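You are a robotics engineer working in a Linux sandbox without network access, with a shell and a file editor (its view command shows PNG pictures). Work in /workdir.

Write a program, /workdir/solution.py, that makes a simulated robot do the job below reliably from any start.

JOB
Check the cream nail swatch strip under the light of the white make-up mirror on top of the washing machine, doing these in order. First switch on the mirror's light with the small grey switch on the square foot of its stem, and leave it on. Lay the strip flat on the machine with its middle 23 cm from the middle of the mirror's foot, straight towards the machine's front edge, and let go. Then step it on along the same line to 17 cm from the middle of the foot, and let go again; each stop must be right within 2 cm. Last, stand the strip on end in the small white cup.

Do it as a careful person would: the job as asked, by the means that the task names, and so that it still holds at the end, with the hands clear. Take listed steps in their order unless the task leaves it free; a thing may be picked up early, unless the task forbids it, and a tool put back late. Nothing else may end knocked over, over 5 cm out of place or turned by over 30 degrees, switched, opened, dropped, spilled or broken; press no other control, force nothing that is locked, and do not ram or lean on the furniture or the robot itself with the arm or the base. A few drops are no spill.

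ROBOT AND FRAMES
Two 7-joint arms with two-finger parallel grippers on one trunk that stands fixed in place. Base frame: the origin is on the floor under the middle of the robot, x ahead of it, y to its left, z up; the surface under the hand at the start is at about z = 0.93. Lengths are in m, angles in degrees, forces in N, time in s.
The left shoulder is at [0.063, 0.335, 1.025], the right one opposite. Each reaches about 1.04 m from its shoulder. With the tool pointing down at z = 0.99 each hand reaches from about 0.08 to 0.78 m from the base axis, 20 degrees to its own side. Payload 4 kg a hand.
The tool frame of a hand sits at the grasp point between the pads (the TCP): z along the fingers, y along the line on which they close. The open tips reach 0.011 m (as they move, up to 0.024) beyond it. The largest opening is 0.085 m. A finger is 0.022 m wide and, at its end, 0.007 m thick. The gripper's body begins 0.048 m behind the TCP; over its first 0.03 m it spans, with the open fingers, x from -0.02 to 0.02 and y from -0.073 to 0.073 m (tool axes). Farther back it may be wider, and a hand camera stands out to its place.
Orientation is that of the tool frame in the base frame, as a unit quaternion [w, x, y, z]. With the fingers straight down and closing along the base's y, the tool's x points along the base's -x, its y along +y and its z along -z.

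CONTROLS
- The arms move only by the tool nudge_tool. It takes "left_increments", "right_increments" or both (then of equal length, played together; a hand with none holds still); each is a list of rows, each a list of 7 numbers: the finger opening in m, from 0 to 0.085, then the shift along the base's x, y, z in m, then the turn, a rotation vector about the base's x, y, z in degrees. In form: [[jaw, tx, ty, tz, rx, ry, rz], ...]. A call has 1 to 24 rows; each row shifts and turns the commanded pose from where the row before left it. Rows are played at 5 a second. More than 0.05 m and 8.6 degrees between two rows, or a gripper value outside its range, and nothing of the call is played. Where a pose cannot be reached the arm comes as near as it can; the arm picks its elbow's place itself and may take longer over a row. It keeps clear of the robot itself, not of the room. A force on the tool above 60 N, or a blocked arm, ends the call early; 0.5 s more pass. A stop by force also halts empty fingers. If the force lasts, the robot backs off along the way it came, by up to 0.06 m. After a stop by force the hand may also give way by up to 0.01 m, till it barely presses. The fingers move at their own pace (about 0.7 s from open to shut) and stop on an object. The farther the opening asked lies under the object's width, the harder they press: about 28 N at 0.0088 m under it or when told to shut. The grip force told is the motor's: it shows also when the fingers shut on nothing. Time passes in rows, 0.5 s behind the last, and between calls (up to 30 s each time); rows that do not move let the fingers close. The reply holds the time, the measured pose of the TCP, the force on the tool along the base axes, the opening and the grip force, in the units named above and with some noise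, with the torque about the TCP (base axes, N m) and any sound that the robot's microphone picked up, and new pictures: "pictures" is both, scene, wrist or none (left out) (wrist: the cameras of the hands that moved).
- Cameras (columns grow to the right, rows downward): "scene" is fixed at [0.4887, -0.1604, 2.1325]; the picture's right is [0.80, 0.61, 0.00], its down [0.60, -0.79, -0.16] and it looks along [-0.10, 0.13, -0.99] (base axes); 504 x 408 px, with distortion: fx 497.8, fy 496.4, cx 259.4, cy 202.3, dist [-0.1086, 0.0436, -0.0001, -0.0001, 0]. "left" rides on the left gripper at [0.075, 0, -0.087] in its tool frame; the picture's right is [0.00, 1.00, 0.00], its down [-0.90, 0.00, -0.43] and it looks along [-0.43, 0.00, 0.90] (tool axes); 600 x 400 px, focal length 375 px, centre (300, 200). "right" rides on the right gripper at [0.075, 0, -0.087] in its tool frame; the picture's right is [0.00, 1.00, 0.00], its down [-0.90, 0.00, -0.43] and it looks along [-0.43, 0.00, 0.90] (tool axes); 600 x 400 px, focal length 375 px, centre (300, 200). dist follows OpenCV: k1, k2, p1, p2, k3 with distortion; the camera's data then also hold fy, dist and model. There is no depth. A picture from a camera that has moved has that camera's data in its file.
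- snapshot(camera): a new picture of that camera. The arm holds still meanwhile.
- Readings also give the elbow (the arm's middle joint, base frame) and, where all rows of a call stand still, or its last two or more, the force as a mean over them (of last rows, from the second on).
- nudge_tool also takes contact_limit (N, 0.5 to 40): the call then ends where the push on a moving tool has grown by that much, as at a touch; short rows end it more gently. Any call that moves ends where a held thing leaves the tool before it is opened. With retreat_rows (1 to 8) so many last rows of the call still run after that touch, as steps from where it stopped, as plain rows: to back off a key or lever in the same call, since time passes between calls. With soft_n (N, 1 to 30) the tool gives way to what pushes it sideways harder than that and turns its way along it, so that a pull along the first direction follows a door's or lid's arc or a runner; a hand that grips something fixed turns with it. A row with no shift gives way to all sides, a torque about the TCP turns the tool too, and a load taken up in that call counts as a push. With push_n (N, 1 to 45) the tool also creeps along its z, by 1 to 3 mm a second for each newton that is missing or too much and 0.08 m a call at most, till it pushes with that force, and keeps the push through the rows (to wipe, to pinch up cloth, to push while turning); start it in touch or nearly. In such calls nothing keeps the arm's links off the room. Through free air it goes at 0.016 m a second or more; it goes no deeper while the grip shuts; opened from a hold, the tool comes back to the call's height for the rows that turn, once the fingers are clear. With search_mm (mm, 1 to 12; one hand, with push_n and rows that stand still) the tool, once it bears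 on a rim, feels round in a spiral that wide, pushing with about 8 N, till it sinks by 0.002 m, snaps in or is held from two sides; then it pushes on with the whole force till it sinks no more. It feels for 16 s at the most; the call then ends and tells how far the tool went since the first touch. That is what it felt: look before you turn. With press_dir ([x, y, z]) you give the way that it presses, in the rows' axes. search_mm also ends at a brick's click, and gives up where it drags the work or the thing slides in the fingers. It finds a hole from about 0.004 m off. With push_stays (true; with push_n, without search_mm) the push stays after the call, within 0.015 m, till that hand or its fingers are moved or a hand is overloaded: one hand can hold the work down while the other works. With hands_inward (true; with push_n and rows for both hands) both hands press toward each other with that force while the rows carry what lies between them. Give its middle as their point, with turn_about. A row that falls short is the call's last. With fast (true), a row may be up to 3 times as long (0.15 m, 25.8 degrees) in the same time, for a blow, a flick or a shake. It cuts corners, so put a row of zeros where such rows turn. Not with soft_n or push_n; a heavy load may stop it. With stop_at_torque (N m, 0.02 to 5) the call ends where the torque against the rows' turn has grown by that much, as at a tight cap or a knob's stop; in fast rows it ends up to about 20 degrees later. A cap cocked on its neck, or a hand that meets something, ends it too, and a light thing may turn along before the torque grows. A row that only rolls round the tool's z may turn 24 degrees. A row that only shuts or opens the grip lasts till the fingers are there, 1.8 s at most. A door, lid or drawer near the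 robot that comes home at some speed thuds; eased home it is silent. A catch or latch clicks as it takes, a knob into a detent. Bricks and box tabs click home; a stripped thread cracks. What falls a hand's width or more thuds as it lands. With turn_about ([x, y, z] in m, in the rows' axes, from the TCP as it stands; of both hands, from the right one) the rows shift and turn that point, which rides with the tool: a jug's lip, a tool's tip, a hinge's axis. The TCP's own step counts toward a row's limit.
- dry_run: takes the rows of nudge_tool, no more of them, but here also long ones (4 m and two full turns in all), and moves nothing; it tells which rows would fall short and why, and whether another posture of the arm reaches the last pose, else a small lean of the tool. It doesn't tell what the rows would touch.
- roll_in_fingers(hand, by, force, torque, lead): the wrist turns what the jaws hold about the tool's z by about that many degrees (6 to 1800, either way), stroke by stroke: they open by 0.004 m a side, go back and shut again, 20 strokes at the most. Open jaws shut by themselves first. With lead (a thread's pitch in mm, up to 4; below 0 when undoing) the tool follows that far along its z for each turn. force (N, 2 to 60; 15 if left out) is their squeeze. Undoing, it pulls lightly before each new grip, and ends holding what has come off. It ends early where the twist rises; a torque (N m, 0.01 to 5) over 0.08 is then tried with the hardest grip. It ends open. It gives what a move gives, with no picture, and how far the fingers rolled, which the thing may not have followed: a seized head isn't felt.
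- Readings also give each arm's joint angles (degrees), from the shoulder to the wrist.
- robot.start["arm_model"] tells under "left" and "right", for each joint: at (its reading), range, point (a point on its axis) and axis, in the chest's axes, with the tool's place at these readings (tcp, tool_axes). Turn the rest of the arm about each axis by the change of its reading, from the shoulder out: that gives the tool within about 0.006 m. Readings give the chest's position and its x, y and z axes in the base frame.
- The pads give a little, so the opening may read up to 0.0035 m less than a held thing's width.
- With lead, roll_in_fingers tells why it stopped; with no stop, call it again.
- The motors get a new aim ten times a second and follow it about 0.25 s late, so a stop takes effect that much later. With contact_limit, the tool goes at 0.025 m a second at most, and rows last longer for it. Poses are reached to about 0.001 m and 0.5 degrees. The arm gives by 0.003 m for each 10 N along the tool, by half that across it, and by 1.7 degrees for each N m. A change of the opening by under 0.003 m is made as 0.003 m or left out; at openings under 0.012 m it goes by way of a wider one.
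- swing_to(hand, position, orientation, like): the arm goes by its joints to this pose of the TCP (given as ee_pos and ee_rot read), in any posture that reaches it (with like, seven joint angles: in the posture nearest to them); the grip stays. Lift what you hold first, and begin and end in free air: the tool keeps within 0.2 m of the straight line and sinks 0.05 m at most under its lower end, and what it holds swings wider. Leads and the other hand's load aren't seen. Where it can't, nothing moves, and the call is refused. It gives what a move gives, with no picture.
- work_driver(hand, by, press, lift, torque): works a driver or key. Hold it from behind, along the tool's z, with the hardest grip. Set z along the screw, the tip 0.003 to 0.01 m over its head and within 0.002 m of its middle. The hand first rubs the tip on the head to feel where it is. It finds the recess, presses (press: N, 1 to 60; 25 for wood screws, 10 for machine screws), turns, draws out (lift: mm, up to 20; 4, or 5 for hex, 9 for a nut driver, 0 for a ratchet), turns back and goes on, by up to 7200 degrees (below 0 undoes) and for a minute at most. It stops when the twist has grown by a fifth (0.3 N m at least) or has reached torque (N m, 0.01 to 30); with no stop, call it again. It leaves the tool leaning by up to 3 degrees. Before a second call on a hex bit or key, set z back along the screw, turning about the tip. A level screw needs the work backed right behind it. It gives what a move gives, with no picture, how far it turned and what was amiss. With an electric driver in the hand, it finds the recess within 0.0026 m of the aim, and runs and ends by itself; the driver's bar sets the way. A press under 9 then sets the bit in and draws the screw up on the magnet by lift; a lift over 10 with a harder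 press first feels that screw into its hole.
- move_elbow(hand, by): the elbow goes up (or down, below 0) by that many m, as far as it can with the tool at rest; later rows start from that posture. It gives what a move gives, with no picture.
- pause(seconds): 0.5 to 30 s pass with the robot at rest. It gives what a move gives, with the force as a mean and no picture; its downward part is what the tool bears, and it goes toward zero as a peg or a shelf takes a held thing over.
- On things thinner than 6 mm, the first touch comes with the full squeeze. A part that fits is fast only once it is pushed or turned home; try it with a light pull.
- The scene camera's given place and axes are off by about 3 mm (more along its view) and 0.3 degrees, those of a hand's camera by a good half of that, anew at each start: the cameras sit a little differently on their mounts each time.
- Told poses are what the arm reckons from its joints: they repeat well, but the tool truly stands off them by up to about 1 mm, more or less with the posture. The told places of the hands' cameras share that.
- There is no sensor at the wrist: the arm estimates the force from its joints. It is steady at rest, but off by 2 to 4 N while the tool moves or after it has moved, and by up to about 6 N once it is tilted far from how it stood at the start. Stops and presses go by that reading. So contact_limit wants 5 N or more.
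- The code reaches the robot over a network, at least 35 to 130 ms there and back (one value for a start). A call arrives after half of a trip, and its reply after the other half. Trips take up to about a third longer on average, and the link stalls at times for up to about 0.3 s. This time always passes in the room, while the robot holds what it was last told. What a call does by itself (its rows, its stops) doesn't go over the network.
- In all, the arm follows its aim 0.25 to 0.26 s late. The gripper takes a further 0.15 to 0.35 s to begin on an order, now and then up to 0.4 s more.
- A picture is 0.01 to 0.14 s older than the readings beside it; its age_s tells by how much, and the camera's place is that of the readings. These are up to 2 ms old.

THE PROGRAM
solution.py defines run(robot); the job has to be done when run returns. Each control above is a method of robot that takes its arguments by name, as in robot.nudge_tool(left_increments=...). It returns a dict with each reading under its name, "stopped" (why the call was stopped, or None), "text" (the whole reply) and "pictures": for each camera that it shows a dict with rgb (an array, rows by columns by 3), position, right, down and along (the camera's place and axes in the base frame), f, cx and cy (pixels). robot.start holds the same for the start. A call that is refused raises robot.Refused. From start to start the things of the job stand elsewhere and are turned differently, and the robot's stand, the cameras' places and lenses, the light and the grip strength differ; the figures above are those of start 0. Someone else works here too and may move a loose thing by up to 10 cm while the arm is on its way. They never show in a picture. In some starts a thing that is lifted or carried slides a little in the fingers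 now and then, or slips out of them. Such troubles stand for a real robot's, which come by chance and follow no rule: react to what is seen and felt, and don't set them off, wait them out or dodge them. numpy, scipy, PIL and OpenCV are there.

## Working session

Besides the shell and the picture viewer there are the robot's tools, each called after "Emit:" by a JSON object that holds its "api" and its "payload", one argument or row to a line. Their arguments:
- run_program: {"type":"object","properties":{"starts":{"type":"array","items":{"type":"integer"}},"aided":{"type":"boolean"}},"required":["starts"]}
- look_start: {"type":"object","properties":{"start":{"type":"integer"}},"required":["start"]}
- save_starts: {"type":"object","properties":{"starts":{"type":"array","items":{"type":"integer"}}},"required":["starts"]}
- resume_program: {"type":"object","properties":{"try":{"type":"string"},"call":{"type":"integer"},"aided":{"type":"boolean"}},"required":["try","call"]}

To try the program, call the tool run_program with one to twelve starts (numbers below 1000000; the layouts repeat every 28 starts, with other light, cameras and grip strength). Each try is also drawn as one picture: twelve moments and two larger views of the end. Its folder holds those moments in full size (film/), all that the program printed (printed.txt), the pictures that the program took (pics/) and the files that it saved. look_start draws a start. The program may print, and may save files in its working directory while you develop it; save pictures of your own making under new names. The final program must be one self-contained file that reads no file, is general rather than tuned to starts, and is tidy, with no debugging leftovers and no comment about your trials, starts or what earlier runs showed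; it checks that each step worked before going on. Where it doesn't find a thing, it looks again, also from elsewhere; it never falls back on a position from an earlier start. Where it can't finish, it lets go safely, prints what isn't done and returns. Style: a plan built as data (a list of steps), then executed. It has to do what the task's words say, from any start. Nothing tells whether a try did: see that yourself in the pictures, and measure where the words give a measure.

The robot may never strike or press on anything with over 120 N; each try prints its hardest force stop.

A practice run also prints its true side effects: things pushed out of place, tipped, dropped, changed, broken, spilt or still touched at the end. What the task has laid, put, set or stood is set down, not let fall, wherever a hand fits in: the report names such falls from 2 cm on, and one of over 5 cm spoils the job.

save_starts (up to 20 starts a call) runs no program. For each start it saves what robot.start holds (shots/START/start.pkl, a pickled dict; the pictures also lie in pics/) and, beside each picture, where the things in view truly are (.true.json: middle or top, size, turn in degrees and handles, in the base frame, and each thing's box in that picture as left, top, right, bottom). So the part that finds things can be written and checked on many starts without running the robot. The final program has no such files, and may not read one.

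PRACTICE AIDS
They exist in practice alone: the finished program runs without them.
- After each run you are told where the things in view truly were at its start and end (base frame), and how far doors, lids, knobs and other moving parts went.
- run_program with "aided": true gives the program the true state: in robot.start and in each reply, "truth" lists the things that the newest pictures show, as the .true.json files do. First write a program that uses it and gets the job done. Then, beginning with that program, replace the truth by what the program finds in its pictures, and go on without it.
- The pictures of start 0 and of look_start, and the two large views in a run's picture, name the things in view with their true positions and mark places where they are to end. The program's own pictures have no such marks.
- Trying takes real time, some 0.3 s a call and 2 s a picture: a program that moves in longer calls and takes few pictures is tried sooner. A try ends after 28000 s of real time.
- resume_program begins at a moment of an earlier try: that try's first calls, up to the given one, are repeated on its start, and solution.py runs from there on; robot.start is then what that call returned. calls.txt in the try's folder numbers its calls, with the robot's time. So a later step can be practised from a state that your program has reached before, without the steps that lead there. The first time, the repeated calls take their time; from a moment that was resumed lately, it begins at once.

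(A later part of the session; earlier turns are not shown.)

```bash
cd /workdir && cat mk.sh && cat src/1_base.py src/2_see.py
```

```text
#!/bin/sh
cd /workdir; cat src/*.py > lib.py
if [ "$1" = final ]; then cp lib.py solution.py; elif [ "$1" = truth ]; then cat lib.py dev.py dev_truth.py > solution.py; else cat lib.py dev.py > solution.py; fi
python -c "import solution"; wc -l lib.py
"""Check a nail swatch strip under a make-up mirror's light, then stand it in a cup.

The job is the list of steps in PLAN. Things are found by fitting outlines of
their shapes to the pictures, and a move is first tried on a model of the arm
and of what stands around it. Lengths are in m and angles in radians.

A place is (x, y, yaw) on the machine's top. A stance is a tool pose given as
(x, y, z, azimuth, lean, roll): the fingers lean from straight down towards the
azimuth, and with no roll the hand's camera is on that side, too.
"""
import contextlib
import itertools
from collections import namedtuple

import cv2
import numpy as np
from scipy import fft, ndimage
from scipy.spatial.transform import Rotation

HANDS = ("left", "right")
UP = np.array([0.0, 0.0, 1.0])
TOP = 0.93                                  # height of the machine's top
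STRIP = np.array([0.100, 0.030, 0.014])     # length, width, thickness
CUP_HEIGHT, CUP_RADIUS, CUP_FLOOR = 0.075, 0.030, 0.008
# In the mirror's frame: origin under the middle of the foot, y towards the stem.
ROCKER_ON_END = np.array([0.037, -0.023, 0.032])
HEAD_CENTRE = np.array([0.0, 0.025, 0.200])
WIDE, AROUND_STRIP, SHUT = 0.085, 0.046, 0.0    # finger openings
LIFT = 0.03                                 # how high the strip is carried
POSE_SCALE = np.array([1, 1, 1, 0.3, 0.3, 0.3])     # weighs shifts against turns


class Setback(Exception):
    """Something didn't go as planned; the step may be tried again."""


# ---------------------------------------------------------------- geometry

def frame(position=(0, 0, 0), axes=np.eye(3)):
    """Rigid transform(s) as 4 x 4 matrices."""
    position, axes = np.asarray(position, float), np.asarray(axes, float)
    shape = np.broadcast_shapes(position.shape[:-1], axes.shape[:-2])
    pose = np.zeros(shape + (4, 4))
    pose[..., :3, :3], pose[..., :3, 3], pose[..., 3, 3] = axes, position, 1
    return pose


def columns(*values):
    return np.stack(np.broadcast_arrays(*values), -1).astype(float)


def grid(*axes):
    return np.array(list(itertools.product(*axes)), float)


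def turn(order, *angles):
    """Rotation matrices from intrinsic Euler angles."""
    angles = columns(*angles)
    matrices = Rotation.from_euler(order, angles.reshape(-1, len(order))).as_matrix()
    return matrices.reshape(angles.shape[:-1] + (3, 3))


def standing(place):
    """The frame(s) of place(s) on the machine's top."""
    x, y, yaw = np.moveaxis(np.asarray(place, float), -1, 0)
    return frame(columns(x, y, TOP), turn("Z", yaw))


def tool_pose(stance):
    azimuth, lean, roll = np.moveaxis(stance[..., 3:], -1, 0)
    return frame(stance[..., :3], turn("ZYZ", azimuth, np.pi - lean, np.pi + roll))


def stance_near(pose, stance):
    """Of the stances that give a pose, the one nearest to a given stance."""
    fingers = pose[:3, 2]
    azimuth = stance[3] + wrapped(np.arctan2(fingers[1], fingers[0]) - stance[3], np.pi)
    lean = np.arctan2(fingers[:2] @ heading(azimuth), -fingers[2])
    rest = turn("ZY", azimuth, np.pi - lean).T @ pose[:3, :3]
    roll = stance[5] + wrapped(np.arctan2(-rest[1, 0], -rest[0, 0]) - stance[5])
    return np.r_[pose[:3, 3], azimuth, lean, roll]


def carried(pose, points):
    """Points (m, 3) given in a frame or in n frames, in the base frame."""
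    return points @ np.swapaxes(pose[..., :3, :3], -1, -2) + pose[..., None, :3, 3]


def difference(start, goal):
    """Shifts and rotation vectors (n, 6) that lead from n poses to n others."""
    spin = goal[:, :3, :3] @ np.swapaxes(start[:, :3, :3], 1, 2)
    return np.c_[goal[:, :3, 3] - start[:, :3, 3], Rotation.from_matrix(spin).as_rotvec()]


def heading(yaw):
    return columns(np.cos(yaw), np.sin(yaw))


def wrapped(angle, period=2 * np.pi):
    return (angle + period / 2) % period - period / 2


def apart(a, b):
    return float(np.hypot(a[0] - b[0], a[1] - b[1]))


# -------------------------------------------------------------- perception

class View:
    """A picture as log brightness, yellowness and redness, with its camera."""

    def __init__(self, picture):
        self.camera = picture
        self.eye = np.asarray(picture["position"], float)
        self.axes = np.array([picture[k] for k in ("right", "down", "along")], float)
        rgb = cv2.GaussianBlur(np.asarray(picture["rgb"], np.float32), (0, 0), 0.7)
        red, green, blue = np.moveaxis(np.log(rgb + 6), -1, 0)
        self.light = (red + green + blue) / 3
        self.yellow = (red + green) / 2 - blue
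        self.red = red - green
        self.clear = np.ones(self.light.shape, np.float32)

    def project(self, points):
        camera = self.camera
        x, y, depth = np.moveaxis((points - self.eye) @ self.axes.T, -1, 0)
        ahead = np.maximum(depth, 1e-3)
        x, y = x / ahead, y / ahead
        if "dist" in camera:
            k1, k2, p1, p2, k3 = camera["dist"]
            r = np.minimum(x * x + y * y, 1.0)
            gain = 1 + r * (k1 + r * (k2 + r * k3))
            x, y = (x * gain + 2 * p1 * x * y + p2 * (r + 2 * x * x),
                    y * gain + 2 * p2 * x * y + p1 * (r + 2 * y * y))
        return (camera["cx"] + camera["f"] * x - 0.5,
                camera["cy"] + camera.get("fy", camera["f"]) * y - 0.5, depth)

    def sample(self, points, *layers):
        """The layers' values at the points, then whether the points can be seen."""
        u, v = (np.float32(np.clip(a, -9, 9999)).reshape(-1, a.shape[-1])
                for a in self.project(points)[:2])
        values = [cv2.remap(layer, u, v, cv2.INTER_LINEAR, borderMode=cv2.BORDER_REPLICATE)
                  for layer in layers]
        values.append(cv2.remap(self.clear, u, v, cv2.INTER_LINEAR) > 0.99)
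        return [a.reshape(points.shape[:-1]) for a in values]

    def colour(self, pose, points):
        """Median light, yellowness and redness at a frame's points in sight, or NaN."""
        *layers, seen = self.sample(carried(pose, points), self.light, self.yellow, self.red)
        if seen.sum() < 5:
            return np.full(3, np.nan)
        return np.array([np.median(layer[seen]) for layer in layers])

    def hide_spheres(self, centres, radii):
        for u, v, depth, radius in zip(*self.project(centres), radii):
            if depth > radius + 0.01 and abs(u) + abs(v) < 3000:
                size = self.camera["f"] * radius / depth
                cv2.circle(self.clear, (round(u), round(v)), int(size + 1), 0, -1)

    def hide_hull(self, points):
        u, v, depth = self.project(points)
        corners = np.clip(np.c_[u, v][depth > 0.01], -5000, 5000)
        if len(corners) > 2:
            cv2.fillConvexPoly(self.clear, cv2.convexHull(np.int32(corners)), 0)


def outline(corners, height, weight=1.0, tint=0.0, closed=True, near_side=False, spacing=0.004):
    """Points along a level path that has its lighter side on the left.

    A row holds a point, the way to the lighter side, a weight, whether the point
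    only shows to a camera on its darker side, and how much yellow counts as light.
    """
    corners = np.array(corners, float)
    rows = []
    for a, b in zip(corners, np.roll(corners, -1, 0) if closed else corners[1:]):
        length = np.linalg.norm(b - a)
        count = max(1, round(length / spacing))
        along = (b - a) / length
        rows += [[*(a + (b - a) * (k + 0.5) / count), height, -along[1], along[0], 0,
                  weight * length / count, near_side, tint] for k in range(count)]
    return np.array(rows)


def rectangle(x0, x1, y0, y1):
    return [(x0, y0), (x1, y0), (x1, y1), (x0, y1)]


def square(place, reach):
    """The bounds (x0, x1, y0, y1) round a place."""
    return np.repeat(place[:2], 2) + reach * np.array([-1, 1, -1, 1])


def circle(radius, count=32):
    return radius * heading(np.arange(count) * 2 * np.pi / count)


def ring(radius, height):
    return columns(*circle(radius).T, height)


def patch(x0, x1, y0, y1, height):
    return grid(np.linspace(x0, x1, 7), np.linspace(y0, y1, 5), [height])


LID = patch(-0.05, -0.01, -0.05, -0.025, 0.027)     # of the battery box in the mirror's foot


def looks_cream(view, pose):
    """The strip's face is yellower than its label, or a little yellower than the top."""
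    face = view.colour(pose, patch(-0.005, 0.042, -0.008, 0.008, STRIP[2]))
    label = view.colour(pose, patch(-0.04, -0.02, -0.008, 0.008, STRIP[2]))
    beside = grid(np.linspace(-0.005, 0.042, 7), (-0.038, -0.03, 0.03, 0.038), [0])
    light, yellow, _ = face - view.colour(pose, beside)
    return 0.06 < face[1] - label[1] < 0.25 or (0.025 < yellow < 0.09 and abs(light) < 0.25)


def looks_like_mirror(view, pose):
    """The rocker is a grey spot on the white foot."""
    rocker = view.colour(pose, ring(0.004, 0.029) + (0.037, -0.034, 0))
    around = view.colour(pose, ring(0.021, 0.022) + (0.037, -0.034, 0))
    lid = view.colour(pose, LID)
    return 0.15 < around[0] - rocker[0] and 0.22 < lid[0] - rocker[0] < 1.3 and lid[1] < 0.35


def looks_like_cup(view, pose):
    """A grey inside within a light rim."""
    inside, rim = (view.colour(pose, ring(radius, CUP_HEIGHT)) for radius in (0.016, 0.029))
    return 0.08 < rim[0] - inside[0] < 1.6 and rim[0] > 4.3 and inside[2] < 0.15


def looks_red(view, pose):
    return view.colour(pose, ring(0.008, 0.018))[2] > 0.4


def looks_white(view, pose):
    return view.colour(pose, patch(0.03, 0.3, -0.28, 0.28, 0))[1] < 0.35


# edges: outline rows; yaws: the turns to try; cell: how finely to search; least: the
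# lowest fits believed, of the whole outline and of its weakest side; test: a colour check.
Shape = namedtuple("Shape", "edges yaws cell least test")

SHAPES = {
    "machine": Shape(outline([(0.4, 0.325), (0, 0.325), (0, -0.325), (0.4, -0.325)], 0.0,
                             closed=False, spacing=0.01),
                     np.radians(np.arange(-30, 31, 1.5)), 0.005, (0.4, 0.1), looks_white),
    "mirror": Shape(np.vstack([
        outline(rectangle(0.030, 0.046, -0.048, -0.020)[::-1], 0.029, 2.5),
        outline([(-0.062, -0.057), (-0.040, -0.057), (-0.040, -0.065), (-0.020, -0.065),
                 (-0.020, -0.057), (0.001, -0.057), (0.001, -0.013), (-0.062, -0.013)], 0.027),
        outline([(0.005, -0.057), (0.069, -0.057), (0.069, -0.011), (0.005, -0.011)], 0.019, 0.6,
                closed=False),
        outline(rectangle(-0.070, 0.069, -0.007, 0.056), 0.019, 0.6),
    ]), np.radians(np.arange(-180, 180, 5)), 0.002, (0.45, 0.0), looks_like_mirror),
    "pot": Shape(outline(circle(0.022)[::-1], 0.018), np.zeros(1), 0.002, (0.4, 0.0), looks_red),
    "cup": Shape(outline(circle(0.0266)[::-1], CUP_HEIGHT), np.zeros(1), 0.002,
                 (0.62, 0.35), looks_like_cup),
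    "strip": Shape(np.vstack([
        outline(rectangle(-0.049, 0.049, -0.015, 0.015), 0.012, tint=3),
        outline(rectangle(-0.049, 0.049, -0.015, 0.015), 0.0, 0.5, tint=3, near_side=True),
        outline(rectangle(-0.0445, -0.0145, -0.012, 0.012), 0.015, 0.8, tint=-3),
    ]), np.radians(np.arange(-180, 180, 5)), 0.002, (0.46, -0.15), looks_cream),
}

STRIP_END = Shape(outline(rectangle(-0.015, 0.015, -0.007, 0.007), CUP_FLOOR + STRIP[0], tint=3),
                  np.radians(np.arange(-90, 90, 15)), 0.002, (0.5, 0.1), lambda view, pose: True)

Sighting = namedtuple("Sighting", "place fit weakest seen")


def edge_scores(view, edges, poses, reach):
    """For each pose and outline point: how well it lies on an edge (to 1), its weight,
    and whether it is in sight."""
    points = carried(poses, edges[:, :3])
    across = edges[:, 3:6] @ np.swapaxes(poses[:, :3, :3], 1, 2)
    light, yellow, seen = view.sample(np.array([points + reach * across, points - reach * across]),
                                      view.light, view.yellow)
    sight = points - view.eye
    facing = (sight * across).sum(-1) > 0.1 * np.linalg.norm(sight, axis=-1)
    weight = edges[:, 6] * (facing | (edges[:, 7] == 0))
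    step = np.subtract(*(light + edges[:, 8] * yellow))
    return step / (0.06 + np.abs(step)), weight / weight.sum(1, keepdims=True), seen.all(0)


def settle(view, shape, guess):
    """Climb from a guessed place to the one where the outline fits best."""
    guess = np.array(guess, float)
    pixel = np.linalg.norm(standing(guess)[:3, 3] - view.eye) / view.camera["f"]
    spin = shape.cell / np.abs(shape.edges[:, :2]).max() if len(shape.yaws) > 1 else 0
    moves = grid(*[(0, -s, s) if s else (0,) for s in (shape.cell, shape.cell, spin)])
    for scale in (1.0, 0.5, 0.25, 0.1):
        reach = max(1.3 * pixel, shape.cell * scale, 0.001)
        for _ in range(8):
            trials = guess + scale * moves
            score, weight, seen = edge_scores(view, shape.edges, standing(trials), reach)
            fit = (score * weight * seen).sum(1) / np.maximum((weight * seen).sum(1), 0.6)
            best = np.argmax(fit)
            guess = trials[best]
            if best == 0:
                break
    score, weight, seen = score[best], weight[best], seen[best]
    side = np.rint(np.arctan2(shape.edges[:, 4], shape.edges[:, 3]) * 2 / np.pi) % 4
    sides = [np.average(score[seen], weights=(weight * (side == k))[seen]) for k in range(4)
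             if weight[seen & (side == k)].sum() > 0.4 * weight[side == k].sum()]
    return Sighting(guess, fit[best], min(sides, default=0.0), weight[seen].sum())


def likely_places(view, shape, bounds, count=10):
    """Places within (x0, x1, y0, y1) where the outline correlates best with the picture."""
    edges = shape.edges[shape.edges[:, 7] == 0]
    border = np.hypot(edges[:, 0], edges[:, 1]).max() + 0.01
    xs, ys = (np.arange(low - border, high + border, shape.cell) for low, high in (bounds[:2], bounds[2:]))
    level = columns(xs[:, None], ys, TOP + np.median(edges[:, 2]))
    light, yellow, seen = view.sample(level, view.light, view.yellow)
    size = [fft.next_fast_len(n) for n in light.shape]
    fits = np.zeros((len(shape.yaws),) + light.shape, np.float32)
    for tint in np.unique(edges[:, 8]):
        slope = sum(unit * ndimage.gaussian_filter(light + tint * yellow, 1.1, order)
                    for unit, order in ((1, (1, 0)), (1j, (0, 1))))
        slope *= ndimage.binary_erosion(seen, iterations=2) / (0.015 + np.abs(slope))
        spectrum = fft.fft2(slope.astype(np.complex64), size)
        x, y, _, across_x, across_y, _, weight = edges[edges[:, 8] == tint, :7].T
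        for fit, spin in zip(fits, np.exp(1j * shape.yaws)):
            spots = np.round((x + 1j * y) * spin / shape.cell)
            kernel = np.zeros(size, np.complex64)
            np.add.at(kernel, (spots.real.astype(int), spots.imag.astype(int)),
                      (across_x + 1j * across_y) * spin * weight)
            fit += fft.ifft2(spectrum * fft.fft2(kernel).conj()).real[:len(xs), :len(ys)]
    fits *= ((xs >= bounds[0]) & (xs <= bounds[1]))[:, None] & (ys >= bounds[2]) & (ys <= bounds[3])
    peaks = np.argwhere((fits == ndimage.maximum_filter(fits, 9, mode="wrap")) & (fits > 0))
    peaks = peaks[np.argsort(-fits[tuple(peaks.T)])[:count]]
    return [(xs[i], ys[j], shape.yaws[k]) for k, i, j in peaks]


def believable(view, shape, sighting):
    return (sighting.seen > 0.5 and sighting.fit > shape.least[0]
            and sighting.weakest > shape.least[1] and shape.test(view, standing(sighting.place)))


def sightings(view, shape, bounds):
    """The believable sightings of a shape within bounds, the best first."""
    found = [settle(view, shape, place) for place in likely_places(view, shape, bounds)]
    return sorted((s for s in found if believable(view, shape, s)),
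                  key=lambda s: -s.fit - s.weakest / 2)


def head_rim(radius, y):
    """A circle round the mirror head's middle, in the mirror's frame."""
    x, z = circle(radius, 48).T
    return HEAD_CENTRE + columns(x, y, z)


def ring_is_lit(view, mirror):
    """Whether the ring on the head's face outshines the foot; None if it isn't in sight."""
    pose = standing(mirror)
    lights = [view.colour(pose, head_rim(radius, -0.008))[0] for radius in (0.075, 0.079, 0.083)]
    lead = np.max(lights) - view.colour(pose, LID)[0]
    return None if np.isnan(lead) else lead > -0.1


# Corners of what hides other things from a camera; by the machine it is the wall cabinet.
HULLS = {"machine": [grid((0.37, 0.7), np.linspace(-1, 1, 21), (0.52, 0.67))],
         "strip": [grid((-0.053, 0.053), (-0.017, 0.017), (-0.003, 0.017))],
         "mirror": [np.vstack([head_rim(0.097, -0.012), head_rim(0.097, 0.012)]),
                    grid((-0.066, 0.066), (-0.055, 0.053), (0.0, 0.026))]}
```

```bash
cd /workdir && cat src/3_arm.py src/4_plan.py
```

```text
# ---------------------------------------------------------- the arm's model

def tip_reach(opening):
    """How far the finger tips stand beyond the TCP; they swing on links."""
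    return np.sqrt(0.0571 ** 2 - (opening / 2 - 0.005) ** 2) - 0.032


def hand_spheres(opening):
    """Spheres (x, y, z, radius) in the tool frame that cover fingers, hand and wrist."""
    tip, half = tip_reach(opening), opening / 2
    knuckle = np.array([0, 0.056 + 0.14 * half, -0.06 - 0.55 * half, 0.013])
    side = [(x, half + 0.0035, tip - back, 0.004)
            for x in (-0.0075, 0, 0.0075) for back in np.linspace(0.0035, 0.035, 5)]
    side += [(x, half + 0.007, tip - back, 0.007)
             for x in (-0.004, 0.004) for back in (0.014, 0.024, 0.034)]
    side += [(x, half + 0.011, tip - 0.046, 0.011) for x in (-0.008, 0.008)]
    side += list(np.linspace((0, half + 0.024, tip - 0.048, 0.013), knuckle, 4))
    side += [(0, half + 0.006, tip - 0.06, 0.02), (0, 0.014, -0.072, 0.024)]
    side += [(-0.047, 0.01, z, 0.017) for z in (-0.084, -0.108)] + [(0.055, 0.03, -0.158, 0.024)]
    middle = [(0, 0, z, 0.042) for z in np.arange(-0.11, -0.3, -0.03)]
    middle += [(0.08, 0, -0.097, 0.022), (0.056, 0, -0.115, 0.014), (0.06, 0, -0.158, 0.024)]
    return np.vstack([side, np.multiply(side, (1, -1, 1, 1)), middle])


STRIP_SPHERES = grid(np.linspace(-0.045, 0.045, 7), (-0.01, 0.01), [0.006], [0.006])


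class Arm:
    """One arm's kinematics. Its methods take n postures (n, 7) at once."""

    def __init__(self, start, hand):
        model = start["arm_model"][hand]
        chest = frame(start["chest position"], np.transpose(start["chest axes"]))
        self.rest = np.radians(model["at"])
        self.limits = np.radians(model["range"])
        self.points = carried(chest, np.array(model["point"]))
        self.axes = np.array(model["axis"]) @ chest[:3, :3].T
        self.axes /= np.linalg.norm(self.axes, axis=1, keepdims=True)
        tool_axes = Rotation.from_matrix(np.transpose(model["tool_axes"])).as_matrix()
        self.tool = chest @ frame(model["tcp"], tool_axes)

    def forward(self, postures):
        """The tool's poses, then a point on and the direction of each joint's axis."""
        axes, origin, points, directions = np.eye(3), np.zeros((len(postures), 3)), [], []
        for point, axis, angle in zip(self.points, self.axes, (postures - self.rest).T):
            cross, angle = np.cross(np.eye(3), axis), angle[:, None, None]
            points.append(axes @ point + origin)
            axes = axes @ (np.eye(3) + np.sin(angle) * cross + (1 - np.cos(angle)) * (cross @ cross))
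            directions.append(axes @ axis)
            origin = points[-1] - axes @ point
        return frame(origin, axes) @ self.tool, np.stack(points, 1), np.stack(directions, 1)

    def follow(self, postures, goals):
        """The postures that reach nearby poses with the least motion, and what they miss by."""
        for _ in range(3):
            tools, points, axes = self.forward(postures)
            miss = POSE_SCALE * difference(tools, goals)
            effect = POSE_SCALE * np.dstack([np.cross(axes, tools[:, None, :3, 3] - points), axes])
            damped = np.swapaxes(effect, 1, 2) @ effect + 1e-4 * np.eye(6)
            postures = postures + (effect @ np.linalg.solve(damped, miss[..., None]))[..., 0]
        return postures, np.linalg.norm(miss, axis=1)

    def spheres(self, postures, opening, held=None):
        """Centres (n, m, 3) and radii (m) of spheres on the arm and on a strip held so."""
        tools, points, _ = self.forward(postures)
        hand = hand_spheres(opening)
        centres = [carried(tools, hand[:, :3])]
        centres += [np.linspace(points[:, a], points[:, a + 2], 7, axis=1)[:, 1:] for a in (1, 3)]
        radii = [hand[:, 3], np.full(12, 0.06)]
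        if held is not None:
            centres.append(carried(tools @ held, STRIP_SPHERES[:, :3]))
            radii.append(STRIP_SPHERES[:, 3])
        return np.concatenate(centres, 1), np.concatenate(radii)


# ---------------------------------------------------------------- planning

# A box in a thing's frame whose upright edges may be rounded, and the gaps to it
# that a move needs and that it would like.
Solid = namedtuple("Solid", "pose half rounding need wish")


def block(x0, x1, y0, y1, z0, z1, need, wish):
    low, high = np.array([x0, y0, z0]), np.array([x1, y1, z1])
    return Solid(frame((low + high) / 2), (high - low) / 2, 0.0, need, wish)


def drum(pose, radius, half_height, need, wish):
    return Solid(pose, np.array([radius, radius, half_height]), radius, need, wish)


# The machine's frame has its origin at the middle of the top's front edge, x to the back.
SOLIDS = {
    "machine": [block(-0.04, 0.7, -1.0, 0.33, -1.0, -0.002, 0.0, 0.001),
                block(0.33, 0.7, -1.0, 1.0, 0.52, 1.2, 0.015, 0.05),      # wall cabinet
                block(0.64, 0.8, -1.0, 1.0, 0.0, 0.6, 0.0, 0.03),         # wall
                block(-1.0, 0.7, 0.68, 1.0, -1.0, 1.2, 0.01, 0.06)],      # heater and side wall
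    "mirror": [block(-0.069, 0.069, -0.058, 0.056, 0.0, 0.027, 0.001, 0.006),
               block(-0.040, -0.020, -0.066, -0.05, 0.0, 0.027, 0.001, 0.006),
               drum(frame((0, 0.025, 0.07)), 0.008, 0.05, 0.005, 0.02),
               drum(frame(HEAD_CENTRE, turn("X", np.pi / 2)), 0.107, 0.012, 0.008, 0.04)],
    "cup": [drum(frame(UP * CUP_HEIGHT / 2), CUP_RADIUS, CUP_HEIGHT / 2, 0.005, 0.03)],
    "pot": [drum(frame(UP * 0.009), 0.022, 0.009, 0.002, 0.015)],
}
POLE = drum(frame((-0.03, 0, 1.3)), 0.05, 0.5, 0.03, 0.08)

# A stretch of a route: where it ends, the fingers' opening, the frame of a held strip
# in the tool's, whether it may bend, and the thing that it is meant to enter.
Leg = namedtuple("Leg", "goal opening held bends enters", defaults=(None, False, None))
BENDS = np.array([(0, 0, 0), (-0.05, 0, 0), (0, 0.05, 0), (0, -0.05, 0), (0, 0, 0.06), (0, 0, 0.12),
                  (-0.1, 0, 0.05), (-0.2, 0, 0.05), (0, 0.12, 0.03), (0, -0.12, 0.03)])


def gaps(solid, centres, radii):
    """The gap between a solid and the nearest of each row of spheres."""
    local = (centres - np.float32(solid.pose[:3, 3])) @ np.float32(solid.pose[:3, :3])
    beyond = np.abs(local) - np.float32(solid.half - [solid.rounding, solid.rounding, 0])
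    x, y, z = np.moveaxis(np.maximum(beyond, 0), -1, 0)
    side = np.maximum(np.sqrt(x * x + y * y) - np.float32(solid.rounding), 0)
    return (np.sqrt(side * side + z * z) - np.float32(radii)).min(-1)


def crowding(gap, need, wish):
    """A cost that is 0 from the gap wished for on, and endless under the one needed."""
    return np.where(gap < need, np.inf, np.maximum((wish - gap) / (wish - need), 0) ** 2)


def path(start, goal, bend, shift, spin):
    """Stances from start to goal in steps of that size at most, bulging by bend."""
    change = np.abs(goal - start)
    count = max(np.max(np.linalg.norm(change[..., :3], axis=-1)
                       + 4 * np.linalg.norm(bend, axis=-1)) / shift,
                np.max(np.hypot(change[..., 3] + change[..., 5], change[..., 4])) / spin)
    share = np.linspace(0, 1, int(count) + 2).reshape((-1,) + (1,) * np.ndim(goal))
    stances = start + share * (goal - start)
    stances[..., :3] += 4 * share * (1 - share) * bend
    return stances


def try_leg(arm, solids, postures, starts, leg):
    """For n ways to go a leg: the costs, the postures at the end and the best bends."""
    bends = BENDS if leg.bends else BENDS[:1]
    ways = np.repeat(np.arange(len(postures)), len(bends))
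    bends = np.tile(bends, (len(postures), 1))
    held = None if leg.held is None else leg.held[ways]
    solids = [solid for name, solid in solids if name != leg.enters]
    posture, cost = postures[ways], 2 * np.linalg.norm(bends, axis=1)
    spaces, slacks = [], []
    for pose in tool_pose(path(starts[ways], leg.goal[ways], bends, 0.05, 0.2)):
        previous, (posture, miss) = posture, arm.follow(posture, pose)
        stride = np.abs(posture - previous).max(1)
        cost += np.where(miss < 0.003, 0.1 * stride + 5 * np.maximum(stride - 0.25, 0), np.inf)
        centres, radii = arm.spheres(posture, leg.opening, held)
        centres = np.float32(centres)
        spaces.append([gaps(solid, centres, radii) for solid in solids])
        slacks.append(np.minimum(posture - arm.limits[:, 0], arm.limits[:, 1] - posture).min(1))
    # A leg that begins in a tight spot may leave it.
    for solid, gap in zip(solids, np.moveaxis(spaces, 1, 0)):
        cost += crowding(gap[1:].min(0), np.minimum(solid.need, gap[0] - 0.001), solid.wish)
    cost += crowding(np.min(slacks[1:], 0), np.minimum(0.06, slacks[0] - 0.01), 0.4)
    best = np.arange(0, len(ways), len(ways) // len(postures))
    best = best + cost.reshape(len(postures), -1).argmin(1)
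    return cost[best], posture[best], bends[best]


def try_route(arm, solids, posture, stance, legs, costs):
    """Add to the costs of n options what their legs cost from this posture and stance."""
    costs = costs.copy()
    postures, stances = np.tile(posture, (len(costs), 1)), np.tile(stance, (len(costs), 1))
    for leg in legs:
        live = np.flatnonzero(np.isfinite(costs))
        if not len(live):
            break
        # Options that have been alike so far are tried once.
        _, unlike, copies = np.unique(np.c_[postures, leg.goal][live].round(5), axis=0,
                                      return_index=True, return_inverse=True)
        tried = live[unlike]
        part = leg._replace(goal=leg.goal[tried], held=None if leg.held is None else leg.held[tried])
        cost, ends, _ = try_leg(arm, solids, postures[tried], stances[tried], part)
        costs[live] += cost[copies.ravel()]
        postures[live], stances = ends[copies.ravel()], leg.goal
    return costs


def tips_at(point, azimuth, lean, opening):
    """The stance(s) with the lowest edge of the finger tips at a point."""
    stance = columns(*np.moveaxis(point, -1, 0), azimuth, lean, 0)
    edge = columns(-0.011 * np.sign(lean), 0, tip_reach(opening))
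    stance[..., :3] -= (tool_pose(stance)[..., :3, :3] @ edge[..., None])[..., 0]
    return stance


def moved(stance, up=0.0, back=0.0, aside=0.0):
    """The stance(s) raised, drawn back along the fingers and shifted along their closing line."""
    axes = tool_pose(stance)[..., :3, :3]
    stance = stance.copy()
    stance[..., :3] += up * UP + (axes @ columns(0, aside, -back)[..., None])[..., 0]
    return stance


def hover(stance):
    """From where the hand's camera sees the place of a stance well."""
    return moved(stance, up=0.04, back=0.075)


def pinch(place, azimuth, lean, along, aside):
    """The stances that pinch a strip lying at a place, that far off its middle,
    and the pinched strip's frame in the tool's."""
    azimuth = azimuth + wrapped(place[2], np.pi)
    spot = place[:2] + along[:, None] * heading(azimuth)
    stance = tips_at(columns(*spot.T, TOP + 0.0015), azimuth, lean, STRIP[1])
    held = np.linalg.inv(tool_pose(stance)) @ standing(columns(*place[:2], azimuth))
    return moved(stance, aside=aside), held


def upright_in(cup, held, azimuth, roll):
    """The stances at which a held strip stands on the cup's floor."""
    lean = np.pi / 2 - np.arctan2(held[..., 2, 0], held[..., 0, 0])
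    stance = columns(cup[0], cup[1], TOP + CUP_FLOOR, azimuth, lean, roll)
    lower_end = carried(tool_pose(stance) @ held, STRIP[None] * [0.5, 0, 0.5])[:, 0]
    stance[:, :3] += stance[:, :3] - lower_end
    return stance


# A route turns the known places and n options into legs. Its first leg ends where
# the hand's camera sees the thing to be worked on.

def press_route(places, options):
    azimuth, lean = options.T
    spot = carried(standing(places["mirror"]), ROCKER_ON_END[None])[0]
    touch = tips_at(spot, azimuth, lean, SHUT)
    return [Leg(hover(touch), WIDE, bends=True), Leg(moved(touch, 0.008), SHUT), Leg(touch, SHUT)]


def pick_route(places, options):
    take, held = pinch(places["strip"], *options.T[:4])
    return [Leg(hover(take), WIDE, bends=True), Leg(moved(take, LIFT), AROUND_STRIP),
            Leg(take, AROUND_STRIP), Leg(moved(take, LIFT), STRIP[1], held)]


def lay_route(places, options):
    _, lean, along, _, azimuth = options.T
    put, held = pinch(places["stop"], azimuth, lean, along, 0.0)
    return pick_route(places, options) + [
        Leg(moved(put, LIFT), STRIP[1], held, bends=True), Leg(put, AROUND_STRIP),
        Leg(moved(put, LIFT), AROUND_STRIP), Leg(hover(put), WIDE)]


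def insert_route(places, options, held):
    azimuth, roll, aside = options.T[-3:]
    held = np.broadcast_to(held, (len(options), 4, 4))
    behind = places["cup"][:2] - 0.06 * heading(azimuth)
    watch = columns(*behind.T, TOP + CUP_HEIGHT + 0.115, azimuth, np.radians(42), roll)
    put = upright_in(places["cup"], held, azimuth, roll)
    return [Leg(moved(watch, aside=aside), STRIP[1], held, bends=True),
            Leg(moved(put, CUP_HEIGHT + 0.008), STRIP[1], held),
            Leg(put, AROUND_STRIP, enters="cup"), Leg(hover(put), WIDE, enters="cup")]


def cup_route(places, options):
    pick = pick_route(places, options)
    return pick + insert_route(places, options, pick[-1].held)


def options_of(*choices):
    """All combinations of (value, cost) choices, as rows of values and their summed costs."""
    values = grid(*[[value for value, _ in choice] for choice in choices])
    return values, grid(*[[cost for _, cost in choice] for choice in choices]).sum(1)


def angles(degrees, best=0.0, cost=0.0):
    """Choices of an angle that cost so much for each degree off the best one."""
    return [(np.radians(value), cost * abs(value - best)) for value in degrees]


HALF_TURNS = angles((0, -180, 180), 0, 0.001)
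OFF_CENTRE = [(0, 0), (-0.004, 0.6), (0.004, 0.6)]      # makes room for one of the fingers
INSERT_CHOICES = (angles(range(-120, 121, 20)), angles((-180, 180)), [(-0.06, 0), (0.06, 0)])
PRESS_OPTIONS = options_of(angles(range(-150, 151, 15), 45, 0.002),
                           angles((20, 30, 40, 50, 60), 35, 0.005))
LAY_OPTIONS = options_of(HALF_TURNS, angles((-15, 0, 15, 30, 45), 22, 0.003),
                         [(0, 0), (-0.02, 0.2), (0.02, 0.2), (-0.035, 0.8), (0.035, 0.8)],
                         OFF_CENTRE, HALF_TURNS + angles((-90, -45, 45, 90), 0, 0.04))
CUP_OPTIONS = options_of(HALF_TURNS, angles((30, 40, 48), 48, 0.04), [(-0.039, 0)], [(0, 0)],
                         *INSERT_CHOICES)
INSERT_OPTIONS = options_of(*INSERT_CHOICES)
```

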